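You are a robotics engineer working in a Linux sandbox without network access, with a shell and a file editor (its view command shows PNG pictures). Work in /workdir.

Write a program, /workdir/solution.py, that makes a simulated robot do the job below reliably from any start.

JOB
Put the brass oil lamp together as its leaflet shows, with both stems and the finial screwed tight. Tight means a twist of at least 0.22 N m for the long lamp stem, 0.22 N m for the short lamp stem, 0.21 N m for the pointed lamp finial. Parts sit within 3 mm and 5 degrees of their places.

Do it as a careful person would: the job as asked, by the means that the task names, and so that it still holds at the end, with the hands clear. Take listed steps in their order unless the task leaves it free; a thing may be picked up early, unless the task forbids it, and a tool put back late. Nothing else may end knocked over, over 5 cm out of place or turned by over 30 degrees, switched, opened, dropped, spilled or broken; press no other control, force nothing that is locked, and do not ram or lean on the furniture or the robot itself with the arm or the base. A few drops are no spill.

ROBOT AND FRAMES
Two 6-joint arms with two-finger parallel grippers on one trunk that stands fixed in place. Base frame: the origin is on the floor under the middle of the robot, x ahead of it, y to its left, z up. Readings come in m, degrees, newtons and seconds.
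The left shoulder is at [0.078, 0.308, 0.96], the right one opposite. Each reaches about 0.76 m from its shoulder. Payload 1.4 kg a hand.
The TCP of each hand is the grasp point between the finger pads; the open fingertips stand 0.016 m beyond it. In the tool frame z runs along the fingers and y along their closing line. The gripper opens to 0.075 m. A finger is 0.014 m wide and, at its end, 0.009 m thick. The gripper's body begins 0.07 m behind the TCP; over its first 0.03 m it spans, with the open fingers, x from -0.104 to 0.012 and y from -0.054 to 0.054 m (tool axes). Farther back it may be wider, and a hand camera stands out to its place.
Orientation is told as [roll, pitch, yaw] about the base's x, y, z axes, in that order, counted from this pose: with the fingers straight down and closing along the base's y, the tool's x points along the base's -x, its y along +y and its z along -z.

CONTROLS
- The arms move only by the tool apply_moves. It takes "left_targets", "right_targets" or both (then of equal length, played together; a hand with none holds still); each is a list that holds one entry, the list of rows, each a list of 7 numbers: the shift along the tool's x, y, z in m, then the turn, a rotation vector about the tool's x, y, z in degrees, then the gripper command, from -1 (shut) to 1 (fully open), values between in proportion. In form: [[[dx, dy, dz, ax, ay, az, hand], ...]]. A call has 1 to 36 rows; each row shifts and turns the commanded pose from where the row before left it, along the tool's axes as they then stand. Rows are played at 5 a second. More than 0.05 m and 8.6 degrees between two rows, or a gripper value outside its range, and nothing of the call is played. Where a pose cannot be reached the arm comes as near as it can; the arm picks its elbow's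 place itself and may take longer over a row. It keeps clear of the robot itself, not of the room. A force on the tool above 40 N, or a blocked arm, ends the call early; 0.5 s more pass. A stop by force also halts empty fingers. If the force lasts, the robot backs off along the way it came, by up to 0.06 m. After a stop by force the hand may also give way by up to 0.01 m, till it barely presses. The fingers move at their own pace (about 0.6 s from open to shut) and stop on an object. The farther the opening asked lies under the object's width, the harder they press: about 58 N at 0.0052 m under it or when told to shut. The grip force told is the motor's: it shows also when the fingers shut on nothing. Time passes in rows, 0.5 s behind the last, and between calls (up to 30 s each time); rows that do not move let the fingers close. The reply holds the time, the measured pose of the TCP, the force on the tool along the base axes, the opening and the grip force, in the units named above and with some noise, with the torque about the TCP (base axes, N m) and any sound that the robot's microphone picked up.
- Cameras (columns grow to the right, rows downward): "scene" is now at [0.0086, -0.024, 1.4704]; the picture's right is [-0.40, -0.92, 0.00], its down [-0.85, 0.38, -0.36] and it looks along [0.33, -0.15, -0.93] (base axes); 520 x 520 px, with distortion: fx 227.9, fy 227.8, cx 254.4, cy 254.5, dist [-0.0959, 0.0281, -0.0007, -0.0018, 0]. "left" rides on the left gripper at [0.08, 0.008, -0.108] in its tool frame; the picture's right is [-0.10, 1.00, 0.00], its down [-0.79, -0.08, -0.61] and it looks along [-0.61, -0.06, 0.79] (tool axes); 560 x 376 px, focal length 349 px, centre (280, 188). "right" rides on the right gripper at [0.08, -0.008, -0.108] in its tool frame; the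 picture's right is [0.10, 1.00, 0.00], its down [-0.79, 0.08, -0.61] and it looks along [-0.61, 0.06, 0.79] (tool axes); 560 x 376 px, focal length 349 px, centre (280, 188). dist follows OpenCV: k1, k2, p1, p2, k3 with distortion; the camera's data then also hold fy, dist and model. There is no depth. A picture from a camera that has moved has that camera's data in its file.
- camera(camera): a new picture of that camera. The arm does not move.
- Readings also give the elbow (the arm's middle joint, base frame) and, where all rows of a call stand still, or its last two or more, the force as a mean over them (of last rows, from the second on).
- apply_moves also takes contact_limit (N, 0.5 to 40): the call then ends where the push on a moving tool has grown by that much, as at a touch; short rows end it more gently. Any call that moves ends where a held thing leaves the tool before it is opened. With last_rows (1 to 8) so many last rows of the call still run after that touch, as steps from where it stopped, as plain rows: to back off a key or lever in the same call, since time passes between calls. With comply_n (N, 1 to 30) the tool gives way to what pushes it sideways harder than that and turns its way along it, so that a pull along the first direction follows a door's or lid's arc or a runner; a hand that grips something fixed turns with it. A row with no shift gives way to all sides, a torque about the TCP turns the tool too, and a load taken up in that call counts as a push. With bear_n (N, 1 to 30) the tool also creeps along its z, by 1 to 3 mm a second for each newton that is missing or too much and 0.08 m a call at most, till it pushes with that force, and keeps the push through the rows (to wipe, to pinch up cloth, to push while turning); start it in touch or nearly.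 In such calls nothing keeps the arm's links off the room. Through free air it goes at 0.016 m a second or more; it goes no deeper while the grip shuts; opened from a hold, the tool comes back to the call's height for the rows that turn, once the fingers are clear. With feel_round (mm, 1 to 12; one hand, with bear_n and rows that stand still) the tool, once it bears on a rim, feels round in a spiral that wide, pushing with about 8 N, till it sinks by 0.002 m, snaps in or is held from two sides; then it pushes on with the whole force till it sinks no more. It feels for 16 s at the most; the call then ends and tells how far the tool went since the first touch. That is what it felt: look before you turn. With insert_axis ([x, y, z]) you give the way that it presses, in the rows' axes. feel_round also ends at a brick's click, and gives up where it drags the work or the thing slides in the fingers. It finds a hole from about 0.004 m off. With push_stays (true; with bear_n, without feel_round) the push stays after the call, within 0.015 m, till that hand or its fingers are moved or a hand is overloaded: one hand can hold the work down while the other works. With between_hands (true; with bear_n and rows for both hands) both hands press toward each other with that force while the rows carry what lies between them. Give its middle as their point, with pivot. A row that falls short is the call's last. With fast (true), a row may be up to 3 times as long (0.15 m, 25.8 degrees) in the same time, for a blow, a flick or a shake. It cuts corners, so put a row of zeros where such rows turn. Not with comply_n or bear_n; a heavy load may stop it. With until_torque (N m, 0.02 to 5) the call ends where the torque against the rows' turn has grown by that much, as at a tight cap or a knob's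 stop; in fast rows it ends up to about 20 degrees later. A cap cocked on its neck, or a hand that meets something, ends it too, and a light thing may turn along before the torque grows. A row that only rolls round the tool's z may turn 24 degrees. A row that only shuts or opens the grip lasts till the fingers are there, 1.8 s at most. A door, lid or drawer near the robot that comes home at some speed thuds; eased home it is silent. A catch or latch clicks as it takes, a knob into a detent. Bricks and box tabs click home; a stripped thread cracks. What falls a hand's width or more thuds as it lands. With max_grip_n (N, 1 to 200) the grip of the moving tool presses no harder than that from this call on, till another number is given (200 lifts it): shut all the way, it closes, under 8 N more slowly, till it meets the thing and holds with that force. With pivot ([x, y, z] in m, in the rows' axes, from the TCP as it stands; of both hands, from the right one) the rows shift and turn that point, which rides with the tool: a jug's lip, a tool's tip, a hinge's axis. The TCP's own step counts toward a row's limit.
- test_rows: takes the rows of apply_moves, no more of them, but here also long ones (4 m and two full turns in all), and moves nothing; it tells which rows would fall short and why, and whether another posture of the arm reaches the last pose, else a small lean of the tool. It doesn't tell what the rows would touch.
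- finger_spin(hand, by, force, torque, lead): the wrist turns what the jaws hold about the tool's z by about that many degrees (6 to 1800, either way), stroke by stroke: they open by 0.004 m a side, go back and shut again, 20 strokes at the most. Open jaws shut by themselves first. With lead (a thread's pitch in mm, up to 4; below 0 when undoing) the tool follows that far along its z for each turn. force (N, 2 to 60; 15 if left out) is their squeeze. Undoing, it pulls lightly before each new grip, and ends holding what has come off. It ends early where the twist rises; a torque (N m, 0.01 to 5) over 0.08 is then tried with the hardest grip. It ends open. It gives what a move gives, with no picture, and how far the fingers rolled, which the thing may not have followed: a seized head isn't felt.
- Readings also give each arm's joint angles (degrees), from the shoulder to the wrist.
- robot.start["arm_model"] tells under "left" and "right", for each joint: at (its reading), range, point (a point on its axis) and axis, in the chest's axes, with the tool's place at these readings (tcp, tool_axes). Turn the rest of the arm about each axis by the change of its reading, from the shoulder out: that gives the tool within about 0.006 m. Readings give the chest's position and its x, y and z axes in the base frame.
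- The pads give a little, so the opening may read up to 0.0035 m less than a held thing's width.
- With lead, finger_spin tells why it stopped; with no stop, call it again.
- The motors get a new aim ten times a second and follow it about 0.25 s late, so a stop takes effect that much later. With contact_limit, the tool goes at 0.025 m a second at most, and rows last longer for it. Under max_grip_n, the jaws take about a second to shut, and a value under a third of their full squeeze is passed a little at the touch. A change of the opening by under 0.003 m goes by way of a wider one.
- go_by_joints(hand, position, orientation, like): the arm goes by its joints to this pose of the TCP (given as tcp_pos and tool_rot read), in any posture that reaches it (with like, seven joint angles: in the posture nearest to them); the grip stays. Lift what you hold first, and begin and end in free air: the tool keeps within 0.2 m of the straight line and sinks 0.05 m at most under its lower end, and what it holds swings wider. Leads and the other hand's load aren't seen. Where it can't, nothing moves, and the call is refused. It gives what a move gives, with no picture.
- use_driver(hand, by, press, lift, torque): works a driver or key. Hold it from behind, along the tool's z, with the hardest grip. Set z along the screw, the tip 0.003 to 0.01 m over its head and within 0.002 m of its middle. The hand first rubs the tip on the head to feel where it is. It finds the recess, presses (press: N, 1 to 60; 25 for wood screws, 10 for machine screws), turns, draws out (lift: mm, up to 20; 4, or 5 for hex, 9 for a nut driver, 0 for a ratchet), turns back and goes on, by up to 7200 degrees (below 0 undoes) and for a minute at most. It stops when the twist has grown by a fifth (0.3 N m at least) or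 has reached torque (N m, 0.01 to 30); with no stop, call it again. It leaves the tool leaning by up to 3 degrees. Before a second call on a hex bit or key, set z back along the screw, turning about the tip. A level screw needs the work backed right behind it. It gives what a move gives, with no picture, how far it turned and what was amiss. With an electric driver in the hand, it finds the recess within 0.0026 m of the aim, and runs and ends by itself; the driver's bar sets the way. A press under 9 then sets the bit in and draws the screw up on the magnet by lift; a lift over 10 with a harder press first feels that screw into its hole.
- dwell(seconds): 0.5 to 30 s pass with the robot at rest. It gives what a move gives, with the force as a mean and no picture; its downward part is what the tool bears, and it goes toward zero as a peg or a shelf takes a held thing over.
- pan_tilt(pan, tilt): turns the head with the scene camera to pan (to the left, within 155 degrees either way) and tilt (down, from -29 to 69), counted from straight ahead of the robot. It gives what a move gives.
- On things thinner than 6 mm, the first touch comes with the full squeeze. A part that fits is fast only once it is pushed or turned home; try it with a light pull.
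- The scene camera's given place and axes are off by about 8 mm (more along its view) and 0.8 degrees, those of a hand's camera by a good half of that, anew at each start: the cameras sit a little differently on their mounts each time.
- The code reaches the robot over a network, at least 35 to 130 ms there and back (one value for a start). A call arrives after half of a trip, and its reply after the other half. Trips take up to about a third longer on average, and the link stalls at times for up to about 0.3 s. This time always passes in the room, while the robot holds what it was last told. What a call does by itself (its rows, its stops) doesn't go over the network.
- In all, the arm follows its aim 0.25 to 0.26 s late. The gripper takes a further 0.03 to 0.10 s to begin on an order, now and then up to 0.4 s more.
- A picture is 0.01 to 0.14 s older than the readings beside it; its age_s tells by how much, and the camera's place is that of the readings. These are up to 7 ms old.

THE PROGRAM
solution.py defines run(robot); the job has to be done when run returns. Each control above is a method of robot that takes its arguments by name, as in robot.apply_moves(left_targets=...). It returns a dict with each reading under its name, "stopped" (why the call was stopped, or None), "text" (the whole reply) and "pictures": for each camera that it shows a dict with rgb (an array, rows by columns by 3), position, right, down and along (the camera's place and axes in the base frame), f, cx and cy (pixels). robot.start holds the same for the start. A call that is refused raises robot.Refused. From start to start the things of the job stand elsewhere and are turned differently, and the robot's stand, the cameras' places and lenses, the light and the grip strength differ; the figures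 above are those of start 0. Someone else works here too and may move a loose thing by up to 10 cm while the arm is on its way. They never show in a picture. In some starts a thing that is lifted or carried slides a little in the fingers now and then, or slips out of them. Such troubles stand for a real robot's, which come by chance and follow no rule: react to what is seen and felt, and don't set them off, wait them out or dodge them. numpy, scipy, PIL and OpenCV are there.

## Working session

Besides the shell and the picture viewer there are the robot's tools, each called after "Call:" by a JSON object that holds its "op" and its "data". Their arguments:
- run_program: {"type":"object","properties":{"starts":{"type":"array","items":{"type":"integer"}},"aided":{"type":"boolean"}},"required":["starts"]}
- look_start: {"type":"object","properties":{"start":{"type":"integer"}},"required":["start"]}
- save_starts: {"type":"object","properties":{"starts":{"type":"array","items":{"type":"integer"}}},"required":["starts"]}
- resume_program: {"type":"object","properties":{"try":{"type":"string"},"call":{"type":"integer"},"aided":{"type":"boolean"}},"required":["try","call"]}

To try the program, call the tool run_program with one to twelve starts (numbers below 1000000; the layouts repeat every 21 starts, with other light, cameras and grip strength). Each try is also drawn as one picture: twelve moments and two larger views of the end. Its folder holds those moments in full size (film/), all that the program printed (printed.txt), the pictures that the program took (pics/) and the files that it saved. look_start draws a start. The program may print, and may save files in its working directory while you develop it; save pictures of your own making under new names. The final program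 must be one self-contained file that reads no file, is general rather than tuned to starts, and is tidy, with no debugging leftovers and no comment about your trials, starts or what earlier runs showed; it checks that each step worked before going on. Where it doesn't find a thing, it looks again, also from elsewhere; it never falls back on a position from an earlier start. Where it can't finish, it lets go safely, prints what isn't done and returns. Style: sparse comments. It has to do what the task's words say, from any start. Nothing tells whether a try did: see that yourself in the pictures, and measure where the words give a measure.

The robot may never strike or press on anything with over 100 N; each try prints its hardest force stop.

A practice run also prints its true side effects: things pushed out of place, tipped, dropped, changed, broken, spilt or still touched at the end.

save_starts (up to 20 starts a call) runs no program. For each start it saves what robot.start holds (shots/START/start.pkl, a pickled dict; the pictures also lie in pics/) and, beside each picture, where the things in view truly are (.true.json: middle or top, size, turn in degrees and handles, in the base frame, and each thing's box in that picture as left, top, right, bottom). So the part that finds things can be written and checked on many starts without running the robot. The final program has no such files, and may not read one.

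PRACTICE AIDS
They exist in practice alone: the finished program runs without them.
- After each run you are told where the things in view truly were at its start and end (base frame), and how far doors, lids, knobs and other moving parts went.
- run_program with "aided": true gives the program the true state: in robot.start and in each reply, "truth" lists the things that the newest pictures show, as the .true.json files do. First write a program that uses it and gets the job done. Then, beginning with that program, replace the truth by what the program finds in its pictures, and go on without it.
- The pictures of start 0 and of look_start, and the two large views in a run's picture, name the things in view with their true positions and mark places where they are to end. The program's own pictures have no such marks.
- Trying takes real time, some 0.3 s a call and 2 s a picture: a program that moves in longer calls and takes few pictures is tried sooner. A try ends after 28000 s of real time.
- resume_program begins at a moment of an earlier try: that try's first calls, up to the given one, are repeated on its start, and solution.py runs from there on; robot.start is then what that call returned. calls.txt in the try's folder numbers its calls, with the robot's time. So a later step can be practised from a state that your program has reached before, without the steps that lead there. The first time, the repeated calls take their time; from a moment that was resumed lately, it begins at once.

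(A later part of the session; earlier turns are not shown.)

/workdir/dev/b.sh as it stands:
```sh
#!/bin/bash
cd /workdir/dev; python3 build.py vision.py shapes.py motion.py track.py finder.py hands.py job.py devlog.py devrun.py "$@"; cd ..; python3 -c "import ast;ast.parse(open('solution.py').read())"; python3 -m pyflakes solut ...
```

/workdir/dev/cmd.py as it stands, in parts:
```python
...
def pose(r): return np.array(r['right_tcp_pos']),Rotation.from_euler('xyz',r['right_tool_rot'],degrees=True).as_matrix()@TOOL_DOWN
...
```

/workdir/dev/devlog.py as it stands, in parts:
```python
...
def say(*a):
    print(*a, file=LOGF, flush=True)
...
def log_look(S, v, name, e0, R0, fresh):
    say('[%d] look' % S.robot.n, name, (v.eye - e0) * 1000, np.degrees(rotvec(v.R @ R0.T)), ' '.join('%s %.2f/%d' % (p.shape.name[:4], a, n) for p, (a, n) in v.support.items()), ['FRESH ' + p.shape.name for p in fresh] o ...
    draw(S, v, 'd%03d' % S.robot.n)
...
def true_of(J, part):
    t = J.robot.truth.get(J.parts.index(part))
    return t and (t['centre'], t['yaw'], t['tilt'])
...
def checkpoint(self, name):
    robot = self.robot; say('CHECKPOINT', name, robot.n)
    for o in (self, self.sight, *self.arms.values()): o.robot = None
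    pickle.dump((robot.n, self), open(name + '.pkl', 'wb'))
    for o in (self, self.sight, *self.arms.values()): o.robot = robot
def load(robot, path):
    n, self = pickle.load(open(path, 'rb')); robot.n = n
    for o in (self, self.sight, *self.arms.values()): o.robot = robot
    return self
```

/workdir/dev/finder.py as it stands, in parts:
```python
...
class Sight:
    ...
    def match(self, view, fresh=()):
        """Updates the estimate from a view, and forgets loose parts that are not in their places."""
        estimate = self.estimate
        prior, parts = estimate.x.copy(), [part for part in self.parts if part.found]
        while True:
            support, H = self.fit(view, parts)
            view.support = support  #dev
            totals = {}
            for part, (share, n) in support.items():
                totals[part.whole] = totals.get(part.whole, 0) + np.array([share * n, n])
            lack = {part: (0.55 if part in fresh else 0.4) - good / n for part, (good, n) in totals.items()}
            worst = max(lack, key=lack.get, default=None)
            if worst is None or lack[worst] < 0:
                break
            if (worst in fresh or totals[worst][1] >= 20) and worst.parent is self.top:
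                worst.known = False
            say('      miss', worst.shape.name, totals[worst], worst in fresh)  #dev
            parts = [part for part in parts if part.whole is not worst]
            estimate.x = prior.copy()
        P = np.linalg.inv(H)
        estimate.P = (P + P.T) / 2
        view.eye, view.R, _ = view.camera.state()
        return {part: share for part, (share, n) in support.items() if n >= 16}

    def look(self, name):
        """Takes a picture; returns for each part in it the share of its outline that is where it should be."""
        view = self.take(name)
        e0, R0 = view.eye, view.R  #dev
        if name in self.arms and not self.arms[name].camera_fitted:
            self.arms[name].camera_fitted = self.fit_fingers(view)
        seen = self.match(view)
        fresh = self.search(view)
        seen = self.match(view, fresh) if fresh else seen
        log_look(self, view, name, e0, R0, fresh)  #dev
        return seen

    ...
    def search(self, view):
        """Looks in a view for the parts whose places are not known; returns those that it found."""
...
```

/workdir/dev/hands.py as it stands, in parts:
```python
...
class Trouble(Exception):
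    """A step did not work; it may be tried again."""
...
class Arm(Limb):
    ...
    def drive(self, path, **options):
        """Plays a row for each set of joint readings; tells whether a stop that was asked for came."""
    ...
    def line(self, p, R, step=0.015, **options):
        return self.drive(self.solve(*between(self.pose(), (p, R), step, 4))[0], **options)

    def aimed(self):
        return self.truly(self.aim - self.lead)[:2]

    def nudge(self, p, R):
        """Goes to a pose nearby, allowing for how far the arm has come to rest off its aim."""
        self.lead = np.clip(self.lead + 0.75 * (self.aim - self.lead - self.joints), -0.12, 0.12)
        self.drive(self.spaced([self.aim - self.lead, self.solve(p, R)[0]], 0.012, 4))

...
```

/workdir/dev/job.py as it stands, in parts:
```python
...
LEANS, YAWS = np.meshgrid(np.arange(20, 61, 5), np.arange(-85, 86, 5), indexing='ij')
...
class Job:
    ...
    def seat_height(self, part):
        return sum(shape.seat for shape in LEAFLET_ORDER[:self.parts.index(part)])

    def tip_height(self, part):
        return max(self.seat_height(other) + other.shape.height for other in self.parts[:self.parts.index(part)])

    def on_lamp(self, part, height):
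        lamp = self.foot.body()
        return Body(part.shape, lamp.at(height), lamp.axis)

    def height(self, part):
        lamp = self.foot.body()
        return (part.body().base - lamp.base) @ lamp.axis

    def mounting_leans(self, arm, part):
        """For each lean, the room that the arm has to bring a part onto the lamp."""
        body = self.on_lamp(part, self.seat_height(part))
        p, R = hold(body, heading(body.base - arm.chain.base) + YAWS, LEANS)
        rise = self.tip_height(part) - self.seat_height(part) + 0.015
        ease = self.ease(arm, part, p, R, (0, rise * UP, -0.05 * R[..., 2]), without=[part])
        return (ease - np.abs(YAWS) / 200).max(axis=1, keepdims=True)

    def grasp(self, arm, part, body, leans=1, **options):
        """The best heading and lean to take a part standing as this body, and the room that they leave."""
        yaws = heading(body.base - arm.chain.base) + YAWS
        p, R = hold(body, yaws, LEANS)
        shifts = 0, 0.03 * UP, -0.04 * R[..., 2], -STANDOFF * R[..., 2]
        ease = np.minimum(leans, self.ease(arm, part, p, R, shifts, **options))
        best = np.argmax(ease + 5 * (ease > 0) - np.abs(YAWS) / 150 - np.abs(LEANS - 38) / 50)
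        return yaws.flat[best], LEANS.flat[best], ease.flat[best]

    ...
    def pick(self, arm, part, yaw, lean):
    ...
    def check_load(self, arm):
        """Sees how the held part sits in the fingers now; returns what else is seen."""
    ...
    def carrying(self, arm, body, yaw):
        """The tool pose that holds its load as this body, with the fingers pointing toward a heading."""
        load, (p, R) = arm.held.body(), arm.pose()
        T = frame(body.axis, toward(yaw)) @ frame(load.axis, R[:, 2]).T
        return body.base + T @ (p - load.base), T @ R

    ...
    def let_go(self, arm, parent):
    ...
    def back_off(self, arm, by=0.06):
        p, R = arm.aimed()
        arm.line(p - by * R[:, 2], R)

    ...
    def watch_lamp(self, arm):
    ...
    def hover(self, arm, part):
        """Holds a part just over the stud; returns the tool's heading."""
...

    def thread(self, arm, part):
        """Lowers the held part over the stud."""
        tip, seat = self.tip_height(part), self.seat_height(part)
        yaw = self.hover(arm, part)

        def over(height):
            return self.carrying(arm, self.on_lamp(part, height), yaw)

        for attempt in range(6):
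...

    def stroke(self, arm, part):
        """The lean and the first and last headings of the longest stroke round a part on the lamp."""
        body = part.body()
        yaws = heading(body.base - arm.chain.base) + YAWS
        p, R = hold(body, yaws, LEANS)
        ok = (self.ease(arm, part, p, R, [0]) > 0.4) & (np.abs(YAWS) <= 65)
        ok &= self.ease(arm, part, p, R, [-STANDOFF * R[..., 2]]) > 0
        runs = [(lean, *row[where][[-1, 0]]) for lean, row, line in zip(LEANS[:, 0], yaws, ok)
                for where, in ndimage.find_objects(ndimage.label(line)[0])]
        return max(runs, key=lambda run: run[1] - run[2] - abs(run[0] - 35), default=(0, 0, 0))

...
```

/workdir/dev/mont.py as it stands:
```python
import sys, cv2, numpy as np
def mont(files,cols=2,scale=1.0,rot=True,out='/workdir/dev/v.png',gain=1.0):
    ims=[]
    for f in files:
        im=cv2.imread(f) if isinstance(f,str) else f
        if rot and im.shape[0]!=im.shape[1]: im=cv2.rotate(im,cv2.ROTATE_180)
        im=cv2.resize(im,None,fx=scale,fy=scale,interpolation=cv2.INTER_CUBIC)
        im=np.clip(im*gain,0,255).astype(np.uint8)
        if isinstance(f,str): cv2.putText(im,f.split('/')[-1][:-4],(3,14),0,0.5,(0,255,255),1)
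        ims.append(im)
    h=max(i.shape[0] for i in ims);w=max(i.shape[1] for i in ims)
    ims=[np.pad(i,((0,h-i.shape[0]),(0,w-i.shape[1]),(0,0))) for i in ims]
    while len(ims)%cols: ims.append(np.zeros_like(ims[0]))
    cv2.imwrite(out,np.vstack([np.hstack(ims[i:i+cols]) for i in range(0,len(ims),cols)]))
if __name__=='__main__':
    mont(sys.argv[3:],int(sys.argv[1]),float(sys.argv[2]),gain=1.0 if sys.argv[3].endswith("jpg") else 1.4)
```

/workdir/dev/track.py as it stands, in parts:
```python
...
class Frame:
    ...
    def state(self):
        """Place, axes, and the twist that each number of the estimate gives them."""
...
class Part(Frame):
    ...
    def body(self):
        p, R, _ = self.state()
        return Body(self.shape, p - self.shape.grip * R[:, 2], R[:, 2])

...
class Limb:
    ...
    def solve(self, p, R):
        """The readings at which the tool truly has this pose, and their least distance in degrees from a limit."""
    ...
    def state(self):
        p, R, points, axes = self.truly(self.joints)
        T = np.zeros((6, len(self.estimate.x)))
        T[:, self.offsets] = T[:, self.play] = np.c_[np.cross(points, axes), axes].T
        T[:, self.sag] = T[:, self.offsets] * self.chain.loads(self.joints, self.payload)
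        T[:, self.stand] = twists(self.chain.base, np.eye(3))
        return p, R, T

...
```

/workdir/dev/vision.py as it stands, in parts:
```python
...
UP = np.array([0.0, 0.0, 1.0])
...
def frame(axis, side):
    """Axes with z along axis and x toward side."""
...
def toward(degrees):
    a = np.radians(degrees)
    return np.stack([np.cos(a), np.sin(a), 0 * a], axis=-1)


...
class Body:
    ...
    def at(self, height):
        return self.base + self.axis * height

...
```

View /workdir/start0/pics/000_scene.png

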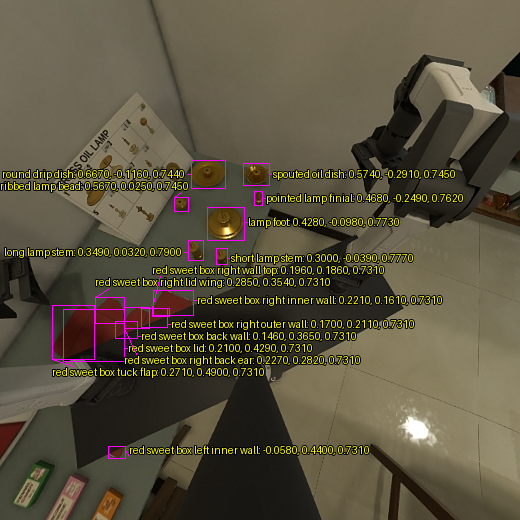

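```bash
cd /workdir/runs/018_start0; ls; grep -n "TRY" log.txt | tail -12; tail -30 log.txt | cut -c1-220
```

```text
calls.pkl
calls.txt
d018.jpg
d020.jpg
d022.jpg
d025.jpg
d027.jpg
d028.jpg
d035.jpg
d037.jpg
d044.jpg
d046.jpg
d053.jpg
d055.jpg
d062.jpg
d064.jpg
d071.jpg
d073.jpg
d080.jpg
d082.jpg
d089.jpg
d091.jpg
d098.jpg
d100.jpg
d107.jpg
d109.jpg
d116.jpg
d118.jpg
d125.jpg
d129.jpg
d132.jpg
d134.jpg
d136.jpg
d140.jpg
d142.jpg
d143.jpg
d150.jpg
d152.jpg
d159.jpg
d161.jpg
d168.jpg
d170.jpg
d177.jpg
d179.jpg
d186.jpg
d188.jpg
d195.jpg
d197.jpg
d204.jpg
d206.jpg
d213.jpg
d215.jpg
d222.jpg
d224.jpg
d231.jpg
d233.jpg
d240.jpg
film
film.png
log.txt
long.pkl
pics
printed.txt
solution.py
64:TRY [-1, 0] [-4.3  0.1] h  2.8 | [-2.6 -0.6] h -2.2 [-2.6 -0. ] h -4.1 [-2.5  0.4] h -5.1 F [-0.7  0.8 -2.3] | [-1.7  0.7] h -4.8 lean 40.5 ([0.428, -0.097, 0.825], 0)
82:TRY [0, 0] [-2.7 -0.3] h  1.0 | [-0.5 -0. ] h -1.1 [1.2 0.2] h -3.9 [ 1.3 -0.1] h -4.9 F [-1.6  0.3 -1.9] | [0.1 0. ] h -4.9 lean 42.7 ([0.429, -0.098, 0.872], 1)
87:TRY [0, 1] [-2.7  0.4] h  2.9 | [-3.6  1. ] h -1.2 [-2.7  1.9] h -1.7 [-0.8  1.1] h -1.8 F [-3.3  0.2  2.3] | [-1.2  1.2] h -0.4 lean 44.7 ([0.427, -0.098, 0.876], 0)
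92:TRY [0, -1] [-3.7 -1.3] h  3.4 | [-1.9 -0.2] h -1.2 [-1.4 -0.3] h -1.5 [2.1 0.6] h -2.7 F [ 1.1 -0.3 -0.3] | [0.5 0.4] h -2.1 lean 46.6 ([0.429, -0.097, 0.874], 1)
97:TRY [-1.5, 0] [-5.9  0.7] h  2.1 | [-5.3  1. ] h -1.2 [-2.7  1.4] h -1.7 [-1.3  1. ] h -1.6 F [-5.6 -0.3  2.7] | [-2.4  2.7] h -0.7 lean 48.8 ([0.425, -0.097, 0.876], 1)
102:TRY [1.5, 0] [-2.5 -0.2] h  2.8 | [-2.2 -1.3] h -2.5 [-1.2 -0.2] h -2.7 [ 1.  -1.4] h -2.9 F [-3.2  0.5  4.5] | [0.3 0. ] h -1.2 lean 50.5 ([0.428, -0.098, 0.876], 2)
107:TRY [0, 0] [-3.9 -0.5] h  2.0 | [-3.5 -0.8] h -1.7 [-2.3  0.2] h -2.0 [ 0.8 -0.3] h -2.2 F [-4.3  0.1  4.1] | [-1.  -0.4] h -0.6 lean 53.8 ([0.428, -0.099, 0.876], 2)
112:TRY [-3, 0.5] [-6.9  0.1] h  2.2 | [-5.1  0.3] h -1.0 [-4.1  1.9] h -1.2 [-1.7  1. ] h -1.4 F [-5.4 -0.   3.5] | [-2.6  2.2] h -0.3 lean 56.0 ([0.425, -0.098, 0.876], 1)
117:TRY [-1.5, -1] [-5.9 -0.5] h  1.6 | [-3.7 -0.3] h -1.2 [-1.4 -0.3] h -1.4 [ 0.3 -0.4] h -1.7 F [-6.   0.4  3. ] | [ 0.5 -0.5] h -0.1 lean 57.2 ([0.428, -0.099, 0.876], 1)
122:TRY [0, 2] [-3.2  1.8] h  2.7 | [-1.8  1.5] h -0.8 [0.2 2.4] h -1.0 [1.6 2.3] h -1.1 F [-6.4 -0.5  3.8] | [0.2 2.8] h -1.0 lean 58.9 ([0.427, -0.096, 0.876], 1)
127:TRY [0, 0] [-3.2  0. ] h  2.6 | [-1.1  0.2] h -0.5 [0.8 0.6] h -1.0 [ 1.9 -0.3] h -1.1 F [-8.   1.   3.7] | [ 0.5 -0.3] h -1.2 lean 60.4 ([0.428, -0.098, 0.876], 1)
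132:TRY [-1, 0] [-4.5  0.7] h  2.0 | [-1.8  1.6] h -0.7 [0.5 1.6] h -0.7 [2.1 0.7] h -1.0 F [-2.8  0.4  2.9] | [-0.1  0.8] h -1.2 lean 62.5 ([0.428, -0.097, 0.876], 1)
[188] look right [-0.5 -0.  -0.3] [-0.   0.1  0.1] long 0.72/227 bead 0.88/27 
      in hand [-1.5  0.2  2.2] lean 51.4 side -0.7 op 32.9
[195] look right [0.3 0.4 0.3] [ 0.1 -0.1  0.1] drip 0.86/9 long 0.67/222 bead 0.83/25 
      in hand [-1.9  0.1  1.8] lean 53.8 side -0.7 op 32.9
TRY [0, 0] [-3.9 -0.5] h  2.0 | [-3.5 -0.8] h -1.7 [-2.3  0.2] h -2.0 [ 0.8 -0.3] h -2.2 F [-4.3  0.1  4.1] | [-1.  -0.4] h -0.6 lean 53.8 ([0.428, -0.099, 0.876], 2)
[197] look right [-0.1 -0.2 -0.1] [-0.  0. -0.] long 0.76/228 bead 0.90/22 
      in hand [-1.7  0.1  1.6] lean 54.4 side -0.6 op 32.9
[204] look right [0.3 0.8 0.4] [ 0.1 -0.1  0.1] long 0.76/226 bead 0.84/18 
      in hand [-1.7  0.1  1.4] lean 56.0 side -0.5 op 32.9
TRY [-3, 0.5] [-6.9  0.1] h  2.2 | [-5.1  0.3] h -1.0 [-4.1  1.9] h -1.2 [-1.7  1. ] h -1.4 F [-5.4 -0.   3.5] | [-2.6  2.2] h -0.3 lean 56.0 ([0.425, -0.098, 0.876], 1)
[206] look right [-0.4  0.  -0.3] [-0.   0.1  0.1] long 0.75/240 bead 0.88/11 
      in hand [-1.7  0.1  1.5] lean 56.1 side -0.4 op 32.9
[213] look right [0.5 0.5 0.4] [ 0.1 -0.1  0. ] long 0.75/234 bead 0.77/16 
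      in hand [-1.9  0.1  1.6] lean 57.2 side -0.4 op 32.9
TRY [-1.5, -1] [-5.9 -0.5] h  1.6 | [-3.7 -0.3] h -1.2 [-1.4 -0.3] h -1.4 [ 0.3 -0.4] h -1.7 F [-6.   0.4  3. ] | [ 0.5 -0.5] h -0.1 lean 57.2 ([0.428, -0.099, 0.876], 1)
[215] look right [ 0.1 -0.4 -0.1] [-0.1 -0.  -0.1] long 0.77/241 bead 0.75/7 
      in hand [-1.9  0.1  1.7] lean 57.5 side -0.4 op 32.9
[222] look right [0.1 0.1 0.1] [ 0. -0.  0.] long 0.78/247 bead 0.76/7 
      in hand [-2.   0.2  1.8] lean 58.9 side -0.3 op 32.9
TRY [0, 2] [-3.2  1.8] h  2.7 | [-1.8  1.5] h -0.8 [0.2 2.4] h -1.0 [1.6 2.3] h -1.1 F [-6.4 -0.5  3.8] | [0.2 2.8] h -1.0 lean 58.9 ([0.427, -0.096, 0.876], 1)
[224] look right [ 0. -0. -0.] [-0.  0.  0.] long 0.80/250 
      in hand [-2.   0.2  1.8] lean 59.2 side -0.3 op 32.9
[231] look right [ 0. -0.  0.] [-0.  0.  0.] long 0.76/247 
      in hand [-2.1  0.2  1.8] lean 60.4 side -0.2 op 32.9
TRY [0, 0] [-3.2  0. ] h  2.6 | [-1.1  0.2] h -0.5 [0.8 0.6] h -1.0 [ 1.9 -0.3] h -1.1 F [-8.   1.   3.7] | [ 0.5 -0.3] h -1.2 lean 60.4 ([0.428, -0.098, 0.876], 1)
[233] look right [ 0. -0. -0.] [-0.  0. -0.] long 0.78/254 
      in hand [-2.   0.1  1.8] lean 61.0 side -0.2 op 32.9
[240] look right [ 0. -0.  0.] [-0.  0.  0.] long 0.78/250 
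      in hand [-1.9  0.2  1.6] lean 62.5 side -0.2 op 32.9
TRY [-1, 0] [-4.5  0.7] h  2.0 | [-1.8  1.6] h -0.7 [0.5 1.6] h -0.7 [2.1 0.7] h -1.0 F [-2.8  0.4  2.9] | [-0.1  0.8] h -1.2 lean 62.5 ([0.428, -0.097, 0.876], 1)
```

```bash
cd /workdir/dev; R=../runs/018_start0; python3 mont.py 2 1 $R/d140.jpg $R/d142.jpg $R/d150.jpg $R/d035.jpg; ls $R/pics | head -5; grep -n "TRY" $R/log.txt | head -12 | cut -c1-220
```

```text
022_right.json
022_right.png
025_right.json
025_right.png
028_right.json
14:TRY [0, 0] [-3.3 -0.1] h  2.2 | [-1.7 -0.1] h -2.7 [-2.2 -0.1] h -3.6 [-1.3 -0.5] h -5.7 F [-2.4  0.3 -2. ] | [-1.1  0.4] h -5.7 lean 40.4 ([0.428, -0.097, 0.825], 0)
19:TRY [0, 1] [-4.   0.7] h  1.5 | [-1.9  0.6] h -3.0 [-1.5  0.7] h -5.3 [-1.2  1.2] h -6.1 F [-4.2 -0.1 -1.7] | [-0.6  0.7] h -5.8 lean 40.4 ([0.428, -0.097, 0.825], 0)
24:TRY [0, -1] [-3.3 -0.9] h  2.8 | [-2.1 -0.9] h -1.4 [-1.9 -0.7] h -4.9 [-1.2 -0.5] h -6.2 F [-2.1  0.2 -1.1] | [-0.7  0.2] h -5.9 lean 40.4 ([0.429, -0.097, 0.825], 0)
29:TRY [-1.5, 0] [-4.3  0. ] h  1.9 | [-4.5  0.8] h -1.3 [-4.4  1. ] h -1.6 [-4.3  0.7] h -2.0 F [-6.5  0.6 12.3] | [-2.8  1.6] h -0.7 lean 40.4 ([0.426, -0.097, 0.83], 0)
34:TRY [1.5, 0] [-3.   0.7] h  1.7 | [-1.1  0.3] h -1.9 [-1.2  0.3] h -4.3 [-0.9  0. ] h -6.2 F [-0.5 -0.1 -1.2] | [-0.2  0.3] h -5.7 lean 40.4 ([0.429, -0.097, 0.825], 0)
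39:TRY [0, 0] [-3.6  0.1] h  1.8 | [-3.2  0.6] h -1.1 [-1.9 -0.7] h -3.4 [-2.1 -0.1] h -5.6 F [-1.1  0.4 -1.6] | [-1.6  0.3] h -5.2 lean 40.5 ([0.428, -0.098, 0.825], 0)
44:TRY [-3, 0.5] [-5.9  0.7] h  3.3 | [-5.3  1.8] h -1.0 [-5.3  2.2] h -1.5 [-4.8  1.4] h -1.8 F [-11.1   1.    8.8] | [-3.8  2.2] h -0.6 lean 40.4 ([0.425, -0.097, 0.83], 0)
49:TRY [-1.5, -1] [-5.2 -1.2] h  1.8 | [-4.2 -1.8] h -1.0 [-3.4 -1.3] h -1.3 [-3.3 -1.3] h -2.0 F [-11.2  -0.8  11. ] | [-1.9 -0.8] h -0.7 lean 40.5 ([0.428, -0.099, 0.83], 0)
54:TRY [0, 2] [-3.9  2. ] h  2.0 | [-2.9  2.7] h -1.1 [-2.6  2.7] h -1.6 [-2.4  2.7] h -1.8 F [-4.4 -0.2 10. ] | [-1.2  2.3] h -0.6 lean 40.5 ([0.427, -0.096, 0.83], 0)
59:TRY [0, 0] [-3.7 -0.4] h  2.2 | [-2.  -0.6] h -2.2 [-2.6 -0.6] h -4.0 [-1.6 -0.8] h -5.6 F [-3.2 -0.1 -2.1] | [-1.1  0.4] h -5.2 lean 40.5 ([0.429, -0.097, 0.825], 0)
64:TRY [-1, 0] [-4.3  0.1] h  2.8 | [-2.6 -0.6] h -2.2 [-2.6 -0. ] h -4.1 [-2.5  0.4] h -5.1 F [-0.7  0.8 -2.3] | [-1.7  0.7] h -4.8 lean 40.5 ([0.428, -0.097, 0.825], 0)
82:TRY [0, 0] [-2.7 -0.3] h  1.0 | [-0.5 -0. ] h -1.1 [1.2 0.2] h -3.9 [ 1.3 -0.1] h -4.9 F [-1.6  0.3 -1.9] | [0.1 0. ] h -4.9 lean 42.7 ([0.429, -0.098, 0.872], 1)
```

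View /workdir/dev/v.png

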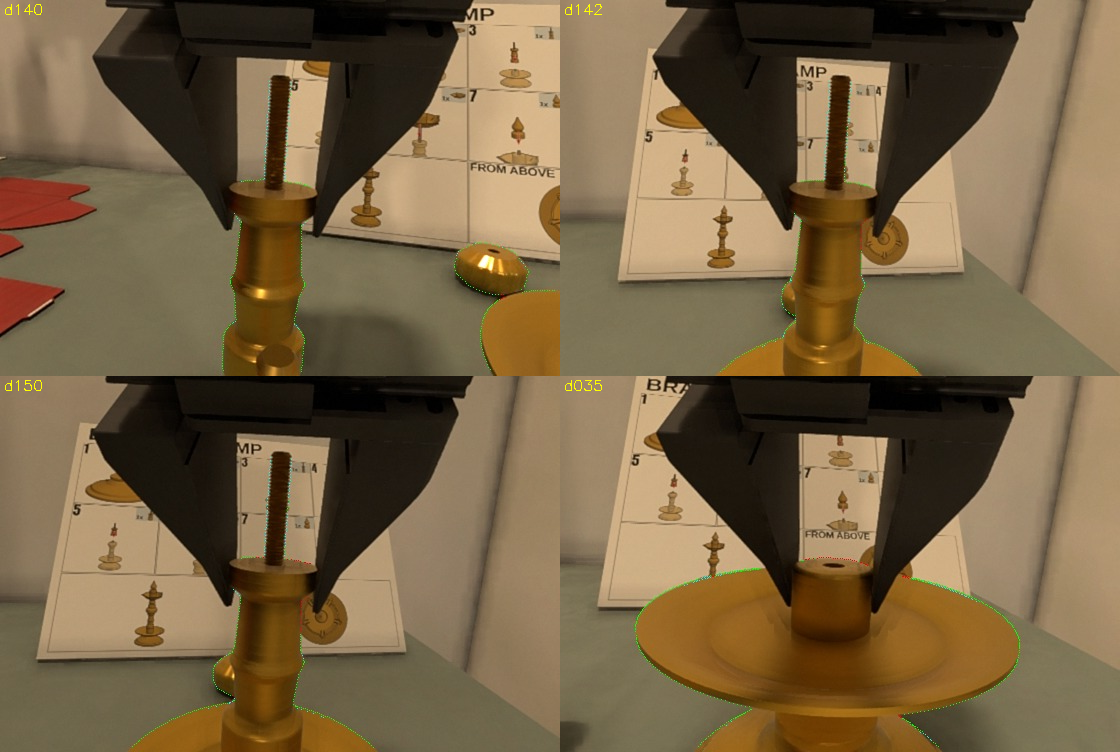

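```bash
cd /workdir/dev; cat > e1.py <<'EOF'
def main(robot):
    J = load(robot, '/workdir/runs/018_start0/long.pkl'); part = J.parts[2]; arm = J.arms['right']
    yaw, lean, ease = J.grasp(arm, part, part.body(), J.mounting_leans(arm, part) - 5 * (LEANS != 25))
    say('grasp', yaw, lean, ease); J.pick(arm, part, yaw, lean)
    tip = J.tip_height(part); yaw = J.hover(arm, part); A = np.array([toward(yaw), toward(yaw + 90)])
    def over(h, d=0): p, R = J.carrying(arm, J.on_lamp(part, h), yaw); return p + d, R
    def off(): return np.r_[A @ (part.body().base - J.foot.body().at(tip)), J.height(part) - tip] * 1000
    def ln(): bb = part.body(); p, R = arm.pose(); return np.degrees(np.arctan2(-(bb.axis @ R)[0], -(bb.axis @ R)[2]))
    for above in (0.012, 0.008, 0.004): arm.nudge(*over(tip + above))
    J.check_load(arm); checkpoint(J, 'hover')
    rng = np.random.default_rng(0); bias = np.zeros(3)
    for n in range(36):
        d = rng.uniform(-1.2, 1.2, 2) @ A / 1000
        p, R = over(tip + 0.002, d)
        here = arm.aimed()[0]
        path = np.array([[*here[:2], p[2] + 0.006], p + bias + 0.007 * UP, p + bias + 0.004 * UP, p + bias + 0.0015 * UP, p + bias])
        arm.drive(arm.solve(path, np.array([R] * 5))[0])
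        err = np.r_[A @ (part.body().base - J.foot.body().at(tip) - d), J.height(part) - tip - 0.002]
        a = off()
        if n % 3 == 0: J.check_load(arm)
        b = off()
        drop = 0.003 + b[2] / 1000
        path = p + bias - np.linspace(0, drop, 5)[1:, None] * UP
        arm.drive(arm.solve(path, np.array([R] * 4))[0])
        say('TAP', A @ d * 1000, a, b, '->', off(), 'F', np.r_[A @ arm.reading['force'], arm.reading['force'][2]], 'lean %.1f' % ln(), true_of(J, part)[::2])
        bias -= 0.6 * (err[:2] @ A + err[2] * UP)
    arm.line(*over(tip + 0.012))
EOF
./b.sh e1.py
```

```text
(no output)
```

Call:
{"op": "resume_program", "data": {"try": "018_start0", "call": 129, "aided": true}}

```text
start 0: the program ran to its end; ended at 354 s after 102 calls; force stops 0; side effects: bl long is still touched; picture: runs/019_start0/film.png
truly, at the start (base frame, m): lamp foot middle [0.428, -0.098, 0.773], turned -47.0 degrees; round drip dish middle [0.667, -0.116, 0.744], turned -44.0 degrees; ribbed lamp bead middle [0.567, 0.025, 0.745], turned 0.0 degrees; spouted oil dish middle [0.574, -0.291, 0.745], turned -67.0 degrees; long lamp stem middle [0.349, 0.032, 0.79], turned 133.0 degrees; short lamp stem middle [0.3, -0.039, 0.777], turned -137.0 degrees; pointed lamp finial middle [0.468, -0.249, 0.762], turned 125.0 degrees; red sweet box tuck flap middle [0.271, 0.49, 0.731], turned to -0.0 degrees (shut 90.0, open 0.0); red sweet box lid middle [0.21, 0.429, 0.731], turned to -0.0 degrees (shut 90.0, open 0.0); red sweet box right lid wing middle [0.285, 0.354, 0.731], turned to 0.0 degrees (shut 90.0, open 0.0); red sweet box back wall middle [0.146, 0.365, 0.731], turned to -0.0 degrees (shut 90.0, open 0.0); red sweet box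 right back ear middle [0.227, 0.282, 0.731], turned to 0.0 degrees (shut 90.0, open 0.0); red sweet box right outer wall middle [0.17, 0.211, 0.731], turned to -0.0 degrees (shut 90.0, open 0.0); red sweet box right wall top middle [0.196, 0.186, 0.731], turned to 0.0 degrees (shut 90.0, open 0.0); red sweet box right inner wall middle [0.221, 0.161, 0.731], turned to 0.0 degrees (shut 90.0, open 0.0); red sweet box left inner wall middle [-0.058, 0.44, 0.731], turned to 0.0 degrees (shut 90.0, open 0.0)
truly, at the end (base frame, m): lamp foot middle [0.429, -0.097, 0.773], turned -47.0 degrees; round drip dish middle [0.429, -0.097, 0.79], turned -33.0 degrees; ribbed lamp bead middle [0.567, 0.025, 0.745], turned 0.0 degrees; spouted oil dish middle [0.574, -0.291, 0.745], turned -67.0 degrees; long lamp stem middle [0.43, -0.1, 0.885], turned 112.0 degrees; short lamp stem middle [0.3, -0.039, 0.777], turned -137.0 degrees; pointed lamp finial middle [0.468, -0.249, 0.762], turned 125.0 degrees; red sweet box lid middle [0.21, 0.429, 0.731], turned to -0.0 degrees (shut 90.0, open 0.0); red sweet box tuck flap middle [0.271, 0.49, 0.731], turned to -0.0 degrees (shut 90.0, open 0.0); red sweet box back wall middle [0.146, 0.365, 0.731], turned to -0.0 degrees (shut 90.0, open 0.0); red sweet box right lid wing middle [0.285, 0.354, 0.731], turned to 0.0 degrees (shut 90.0, open 0.0); red sweet box right back ear middle [0.227, 0.282, 0.731], turned to 0.0 degrees (shut 90.0, open 0.0); leaflet middle [0.682, 0.131, 0.863], turned -46.0 degrees; red sweet box left inner wall middle [-0.058, 0.44, 0.731], turned to 0.0 degrees (shut 90.0, open 0.0); red sweet box right inner wall middle [0.221, 0.161, 0.731], turned to 0.0 degrees (shut 90.0, open 0.0); fennel candy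 box middle [-0.078, 0.622, 0.739], turned -40.0 degrees
truly, parts that move: red sweet box tuck flap turns from 90 (shut) to 0 (open) degrees: -0 at the start, -0 to -0 on the way, -0 at the end; red sweet box lid turns from 90 (shut) to 0 (open) degrees: -0 at the start, -0 to -0 on the way, -0 at the end; red sweet box right lid wing turns from 90 (shut) to 0 (open) degrees: 0 at the start, 0 to 0 on the way, 0 at the end; red sweet box back wall turns from 90 (shut) to 0 (open) degrees: -0 at the start, -0 to -0 on the way, -0 at the end; red sweet box right back ear turns from 90 (shut) to 0 (open) degrees: 0 at the start, 0 to 0 on the way, 0 at the end; red sweet box right outer wall turns from 90 (shut) to 0 (open) degrees: -0 at the start, -0 to -0 on the way, -0 at the end; red sweet box right wall top turns from 90 (shut) to 0 (open) degrees: 0 at the start, 0 to 0 on the way, 0 at the end; red sweet box right inner wall turns from 90 (shut) to 0 (open) degrees: 0 at the start, 0 to 0 on the way, 0 at the end
```

```bash
cd /workdir/runs/019_start0; grep -E "TAP|grasp|CHECK" log.txt | cut -c1-200; cd ../../dev; R=../runs/019_start0; python3 mont.py 2 1 $(ls $R/d*.jpg | sed -n '4p;5p;7p;9p')
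```

```text
grasp 49.78049466827867 25 1.0
CHECKPOINT hover 146
TAP [ 0.3 -0.6] [ 1.  -1.7  2.8] [ 1.3 -1.9  2.8] -> [ 1.1 -1.9 -1.4] F [ 2.9 -0.5  6. ] lean 25.0 ([0.43, -0.099, 0.876], 0)
TAP [-1.1 -1.2] [-1.6 -2.7  0.2] [-1.6 -2.7  0.2] -> [-1.4 -2.1 -1.1] F [3.2 0.4 2.9] lean 25.0 ([0.428, -0.1, 0.876], 0)
TAP [0.8 1. ] [1.4 0.8 2.8] [1.4 0.8 2.8] -> [ 1.4  0.6 -1.5] F [2.6 0.5 2.5] lean 25.0 ([0.43, -0.098, 0.876], 0)
TAP [0.3 0.6] [0.4 0.2 2.2] [ 0.4 -0.7  2.3] -> [ 0.1  0.3 -3.3] F [-0.6 -0.3 -1.3] lean 25.2 ([0.428, -0.098, 0.873], 0)
TAP [0.1 1. ] [-1.   1.4  1.4] [-1.   1.4  1.4] -> [ 0.6  1.1 -1.8] F [-0.7 -0.8 -0.4] lean 25.2 ([0.428, -0.097, 0.875], 0)
TAP [ 0.8 -1.2] [ 2.  -1.5  3.3] [ 2.  -1.5  3.3] -> [ 1.3 -0.9 -3.6] F [-0.7 -0.2 -1.9] lean 25.2 ([0.429, -0.097, 0.873], 0)
TAP [ 0.9 -1.1] [-0.1 -2.1  1.6] [-0.4 -0.9  1.4] -> [-0.  -1.5 -2.4] F [ 1.9  0.3 -1.3] lean 25.4 ([0.429, -0.098, 0.875], 0)
TAP [ 0.6 -0.8] [ 0.9 -0.6  2.3] [ 0.9 -0.6  2.3] -> [ 1.7 -1.5 -1.2] F [3.9 0.4 2.9] lean 25.4 ([0.43, -0.098, 0.876], 0)
TAP [0.9 0.1] [ 1.8 -0.4  2.1] [ 1.8 -0.4  2.1] -> [ 1.7  0.  -1.4] F [ 3.3 -0.3  4.2] lean 25.4 ([0.43, -0.097, 0.876], 0)
TAP [-0.5 -0.2] [-0.   0.3  0.7] [ 0.4 -0.9  0.8] -> [-0.6 -0.5 -2.1] F [ 2.6 -0.8 -2.1] lean 25.4 ([0.428, -0.098, 0.874], 0)
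TAP [-1.1 -0.9] [-0.9 -1.8  3.2] [-0.9 -1.8  3.2] -> [-1.6 -1.3 -1.3] F [-0.2 -0.1  3.3] lean 25.4 ([0.427, -0.098, 0.876], 0)
TAP [0.4 0.4] [ 1.1 -0.   3.2] [ 1.1 -0.   3.2] -> [ 0.1  0.1 -4. ] F [-1.7 -0.8 -1.2] lean 25.4 ([0.429, -0.097, 0.873], 0)
TAP [ 0.3 -0.3] [-0.8 -0.  -0.4] [-0.9  0.2 -0.3] -> [-0.5  0.2 -1.4] F [ 0.1 -0.6 -1.4] lean 25.5 ([0.428, -0.098, 0.875], 0)
TAP [1.2 1.2] [2.2 1.7 2.9] [2.2 1.7 2.9] -> [ 1.7  1.2 -1.3] F [ 4.1 -0.4  5.3] lean 25.5 ([0.429, -0.095, 0.876], 1)
TAP [0.4 0.4] [-1.1  0.1  1.5] [-1.1  0.1  1.5] -> [-0.4  0.8 -1.1] F [0.6 0.  1.8] lean 25.5 ([0.427, -0.096, 0.876], 1)
TAP [ 0.5 -0.3] [1.6 0.2 3.3] [2.  1.8 3.5] -> [ 0.6 -0.3 -3.9] F [ 0.8  0.7 -2.2] lean 25.4 ([0.429, -0.097, 0.873], 0)
TAP [-0.9  0.5] [-0.4 -0.3  1.5] [-0.4 -0.3  1.5] -> [-0.4 -0.5 -2.6] F [ 0.4  0.  -1.6] lean 25.4 ([0.428, -0.098, 0.874], 1)
TAP [ 0.1 -0.5] [-0.3 -0.7  2. ] [-0.3 -0.7  2. ] -> [-0.  -1.2 -3.2] F [-0.   0.8 -3.1] lean 25.4 ([0.429, -0.098, 0.874], 1)
TAP [-0.   0.9] [-0.7  0.2  1.1] [-0.7 -0.8  0.8] -> [-0.4 -0.2 -0.9] F [-0.6 -0.3 -1.1] lean 25.5 ([0.428, -0.098, 0.876], 1)
TAP [ 1.  -0.3] [ 1.2 -0.9  3.1] [ 1.2 -0.9  3.1] -> [ 1.5 -0.4 -1.6] F [ 1.4 -1.6  3.3] lean 25.5 ([0.43, -0.097, 0.876], 1)
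TAP [ 0.2 -0.4] [ 0.9 -0.4  3. ] [ 0.9 -0.4  3. ] -> [ 0.1 -0.4 -2.9] F [-0.6  0.8 -3.1] lean 25.5 ([0.429, -0.097, 0.874], 0)
TAP [ 0.2 -0.4] [ 0.1 -0.5  2.5] [ 0.6 -0.1  3.2] -> [ 0.1  0.2 -3.4] F [-1.8  0.7 -1.3] lean 25.5 ([0.428, -0.098, 0.873], 0)
TAP [-0.3  0.9] [-0.1  1.6  2.2] [-0.1  1.6  2.2] -> [-1.   1.4 -1.6] F [1.7 0.8 5.2] lean 25.5 ([0.427, -0.097, 0.876], 1)
TAP [-0.7  0.3] [-1.8  0.6  0.9] [-1.8  0.6  0.9] -> [-1.5  0.5 -1.2] F [ 0.7 -0.6  1.1] lean 25.5 ([0.426, -0.097, 0.876], 0)
TAP [-1.   0.8] [0.1 0.  3.1] [0.4 1.1 3.5] -> [-0.4  0.7 -1.4] F [3.3 0.3 6.9] lean 25.5 ([0.427, -0.097, 0.876], 1)
TAP [ 0.7 -0.6] [-0.8 -0.7  1.6] [-0.8 -0.7  1.6] -> [-0.3 -0.2 -2.6] F [-0.9  0.3 -2.1] lean 25.5 ([0.428, -0.098, 0.874], 0)
TAP [ 0.9 -1.1] [ 0.9 -1.2  2.4] [ 0.9 -1.2  2.4] -> [ 1.1 -0.9 -1.6] F [ 1.4 -0.3  2.8] lean 25.5 ([0.43, -0.098, 0.875], 0)
TAP [-0.4 -0.8] [0.4 0.  1.3] [ 0.9 -0.8  1.4] -> [-0.2 -1.3 -3.3] F [ 1.8 -0.2 -1.9] lean 25.6 ([0.428, -0.098, 0.873], 0)
TAP [-0.1  0.7] [ 0.3 -0.5  2.6] [ 0.3 -0.5  2.6] -> [-0.2 -0.5 -3.4] F [-0.1  0.6 -0.5] lean 25.6 ([0.428, -0.098, 0.874], 0)
TAP [-0.6 -1.1] [-0.6 -0.8  1.6] [-0.6 -0.8  1.6] -> [-0.4 -1.1 -1.8] F [ 0.6  0.6 -1.4] lean 25.6 ([0.428, -0.098, 0.875], 0)
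TAP [-0.2 -0.7] [-1.  -1.3  2.2] [-0.4 -0.4  2.3] -> [-0.2 -1.  -2.7] F [-1.2  0.2 -1.4] lean 25.6 ([0.428, -0.098, 0.874], 0)
TAP [-1.   0.2] [-1.   0.5  1. ] [-1.   0.5  1. ] -> [-0.9  0.5 -0.7] F [ 1.1 -1.2  2.5] lean 25.6 ([0.427, -0.098, 0.876], 0)
TAP [-0.5  0.4] [0.4 0.1 2.5] [0.4 0.1 2.5] -> [-0.1 -0.4 -2.7] F [ 0.2 -0.  -2. ] lean 25.6 ([0.428, -0.098, 0.874], 1)
TAP [-0.7  1.1] [-1.5  0.9  1.8] [-1.6  0.4  1.6] -> [-1.8 -0.  -1.2] F [ 3.1 -0.8  3.6] lean 25.6 ([0.426, -0.098, 0.876], 0)
TAP [-0.3 -0.9] [-1.6 -0.9  2.7] [-1.6 -0.9  2.7] -> [-1.5 -1.5 -1.2] F [3.2 0.  5.4] lean 25.6 ([0.427, -0.098, 0.876], 0)
TAP [0.3 1. ] [0.  0.6 1.2] [0.  0.6 1.2] -> [-0.5  0.9 -1.2] F [-1.6 -0.7  1.9] lean 25.6 ([0.427, -0.097, 0.876], 0)
```

View /workdir/dev/v.png

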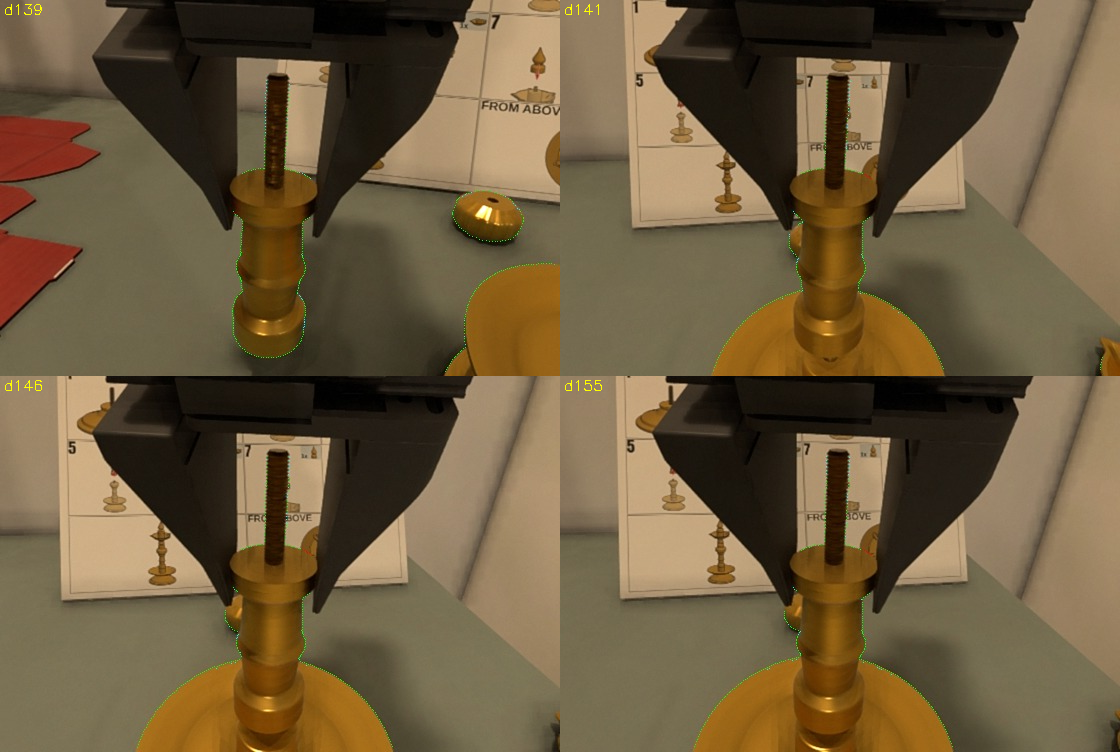

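```bash
cd /workdir/dev; python3 - <<'EOF'
import re
s=open('job.py').read()
a=s.index('    def thread(self'); b=s.index('    def stroke(self')
s=s[:a]+'''    def tap(self, arm, part, yaw):
        """Tries spot after spot with a light touch, till the part's hole has taken the stud."""
        tip, miss = self.tip_height(part), np.zeros(3)
        for above in (0.012, 0.007):
            arm.nudge(*self.carrying(arm, self.on_lamp(part, tip + above), yaw))
        for n in range(45):
            spot = self.on_lamp(part, tip + 0.002)
            spot.base += 0.0004 * np.sqrt(n) * toward(137.5 * n)
            p, R = self.carrying(arm, spot, yaw)
            above = [[*arm.aimed()[0][:2], p[2] + 0.006]] + [p - miss + rise * UP for rise in (0.007, 0.004, 0.0015, 0)]
            arm.through(above, R)
            miss += 0.4 * (part.body().base - spot.base)
            if n % 4 == 0 and not self.watch_lamp(arm):
                raise Trouble('the lamp has been moved')
            a = (part.body().base - self.foot.body().at(tip)) @ frame(UP, toward(yaw)) * 1000  #dev
            arm.sink(self.height(part) - tip + 0.004)
            say('   TAP', a, (part.body().base - self.foot.body().at(tip)) @ frame(UP, toward(yaw)) * 1000, arm.reading['force'])  #dev
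            if self.height(part) < tip - 0.0025:
                arm.sink(0.0035)
                self.watch_lamp(arm)
                say('   IN?', (part.body().base - self.foot.body().at(tip)) @ frame(UP, toward(yaw)) * 1000, arm.reading['force'], true_of(self, part))  #dev
                if self.height(part) < tip - 0.0045:
                    return
        raise Trouble(f'the {part.shape.name} does not go on the stud')

    def thread(self, arm, part):
        """Lowers the held part over the stud, onto its seat or the start of its thread."""
        yaw = self.hover(arm, part)
        self.tap(arm, part, yaw)
        goal = self.seat_height(part) + (0.003 if part.shape.tight else -0.002)
        for _ in range(3):
            if self.height(part) > goal + 0.004:
                arm.line(*self.carrying(arm, self.on_lamp(part, goal), yaw), 0.003, contact_limit=12)
                state(self, 'seated h %.1f' % ((self.height(part) - self.seat_height(part)) * 1000), arm)  #dev
        self.let_go(arm, self.foot)
        self.back_off(arm)

'''+s[b:]
s=s.replace("np.abs(LEANS - 38) / 50","np.abs(LEANS - 27) / 50")
open('job.py','w').write(s)
s=open('hands.py').read()
s=s.replace('''    def aimed(self):''','''    def through(self, points, R):
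        self.drive(self.solve(np.array(points), np.array([R] * len(points)))[0])

    def sink(self, by):
        p, R = self.aimed()
        self.through(p - np.linspace(0, by, 5)[1:, None] * UP, R)

    def aimed(self):''')
open('hands.py','w').write(s)
s=open('finder.py').read()
s=s.replace('''            if (worst in fresh or''','''            if any(gap > 0 and isinstance(part.parent, Limb) and totals[part][1] >= 20 for part, gap in lack.items()):
                say('      held part missed')  #dev
                estimate.x = prior
                return None
            if (worst in fresh or''')
s=s.replace('''        fresh = self.search(view)
        seen = self.match(view, fresh) if fresh else seen
        log_look(self, view, name, e0, R0, fresh)  #dev
        return seen''','''        fresh = self.search(view) if seen is not None else []
        seen = self.match(view, fresh) if fresh else seen
        log_look(self, view, name, e0, R0, fresh)  #dev
        return seen or {}''')
open('finder.py','w').write(s)
EOF
./b.sh
```

```text
(no output)
```

Call:
{"op": "run_program", "data": {"starts": [0], "aided": true}}

```text
start 0: the program ran to its end; ended at 924 s after 488 calls; force stops 0; side effects: none; picture: runs/020_start0/film.png
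truly, at the start (base frame, m): lamp foot middle [0.428, -0.098, 0.773], turned -47.0 degrees; round drip dish middle [0.667, -0.116, 0.744], turned -44.0 degrees; ribbed lamp bead middle [0.567, 0.025, 0.745], turned 0.0 degrees; spouted oil dish middle [0.574, -0.291, 0.745], turned -67.0 degrees; long lamp stem middle [0.349, 0.032, 0.79], turned 133.0 degrees; short lamp stem middle [0.3, -0.039, 0.777], turned -137.0 degrees; pointed lamp finial middle [0.468, -0.249, 0.762], turned 125.0 degrees; red sweet box tuck flap middle [0.271, 0.49, 0.731], turned to -0.0 degrees (shut 90.0, open 0.0); red sweet box lid middle [0.21, 0.429, 0.731], turned to -0.0 degrees (shut 90.0, open 0.0); red sweet box right lid wing middle [0.285, 0.354, 0.731], turned to 0.0 degrees (shut 90.0, open 0.0); red sweet box back wall middle [0.146, 0.365, 0.731], turned to -0.0 degrees (shut 90.0, open 0.0); red sweet box right back ear middle [0.227, 0.282, 0.731], turned to 0.0 degrees (shut 90.0, open 0.0); red sweet box right outer wall middle [0.17, 0.211, 0.731], turned to -0.0 degrees (shut 90.0, open 0.0); red sweet box right wall top middle [0.196, 0.186, 0.731], turned to 0.0 degrees (shut 90.0, open 0.0); red sweet box right inner wall middle [0.221, 0.161, 0.731], turned to 0.0 degrees (shut 90.0, open 0.0); red sweet box left inner wall middle [-0.058, 0.44, 0.731], turned to 0.0 degrees (shut 90.0, open 0.0)
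truly, at the end (base frame, m): lamp foot middle [0.428, -0.098, 0.773], turned -47.0 degrees; round drip dish middle [0.428, -0.098, 0.79], turned -32.0 degrees; ribbed lamp bead middle [0.428, -0.097, 0.897], turned -41.0 degrees; spouted oil dish middle [0.425, -0.1, 0.979], turned -50.0 degrees; long lamp stem middle [0.428, -0.098, 0.864], turned -80.0 degrees; short lamp stem middle [0.428, -0.098, 0.959], turned 10.0 degrees; pointed lamp finial middle [0.428, -0.098, 1.026], turned 128.0 degrees; red sweet box lid middle [0.21, 0.429, 0.731], turned to -0.0 degrees (shut 90.0, open 0.0); red sweet box tuck flap middle [0.271, 0.49, 0.731], turned to -0.0 degrees (shut 90.0, open 0.0); red sweet box back wall middle [0.146, 0.365, 0.731], turned to -0.0 degrees (shut 90.0, open 0.0); red sweet box right lid wing middle [0.285, 0.354, 0.731], turned to 0.0 degrees (shut 90.0, open 0.0); red sweet box right back ear middle [0.227, 0.282, 0.731], turned to 0.0 degrees (shut 90.0, open 0.0); red sweet box left inner wall middle [-0.058, 0.44, 0.731], turned to 0.0 degrees (shut 90.0, open 0.0); fennel candy box middle [-0.078, 0.622, 0.739], turned -40.0 degrees; leaflet middle [0.024, 0.809, 0.863], turned -45.0 degrees; red sweet box right outer wall middle [0.17, 0.211, 0.731], turned to -0.0 degrees (shut 90.0, open 0.0)
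truly, parts that move: red sweet box tuck flap turns from 90 (shut) to 0 (open) degrees: -0 at the start, -0 to -0 on the way, -0 at the end; red sweet box lid turns from 90 (shut) to 0 (open) degrees: -0 at the start, -0 to -0 on the way, -0 at the end; red sweet box right lid wing turns from 90 (shut) to 0 (open) degrees: 0 at the start, 0 to 0 on the way, 0 at the end; red sweet box back wall turns from 90 (shut) to 0 (open) degrees: -0 at the start, -0 to -0 on the way, -0 at the end; red sweet box right back ear turns from 90 (shut) to 0 (open) degrees: 0 at the start, 0 to 0 on the way, 0 at the end; red sweet box right outer wall turns from 90 (shut) to 0 (open) degrees: -0 at the start, -0 to -0 on the way, -0 at the end; red sweet box right wall top turns from 90 (shut) to 0 (open) degrees: 0 at the start, 0 to 0 on the way, 0 at the end; red sweet box right inner wall turns from 90 (shut) to 0 (open) degrees: 0 at the start, 0 to 0 on the way, 0 at the end
trouble: oil dish the oil dish has been moved
DONE t=924
```

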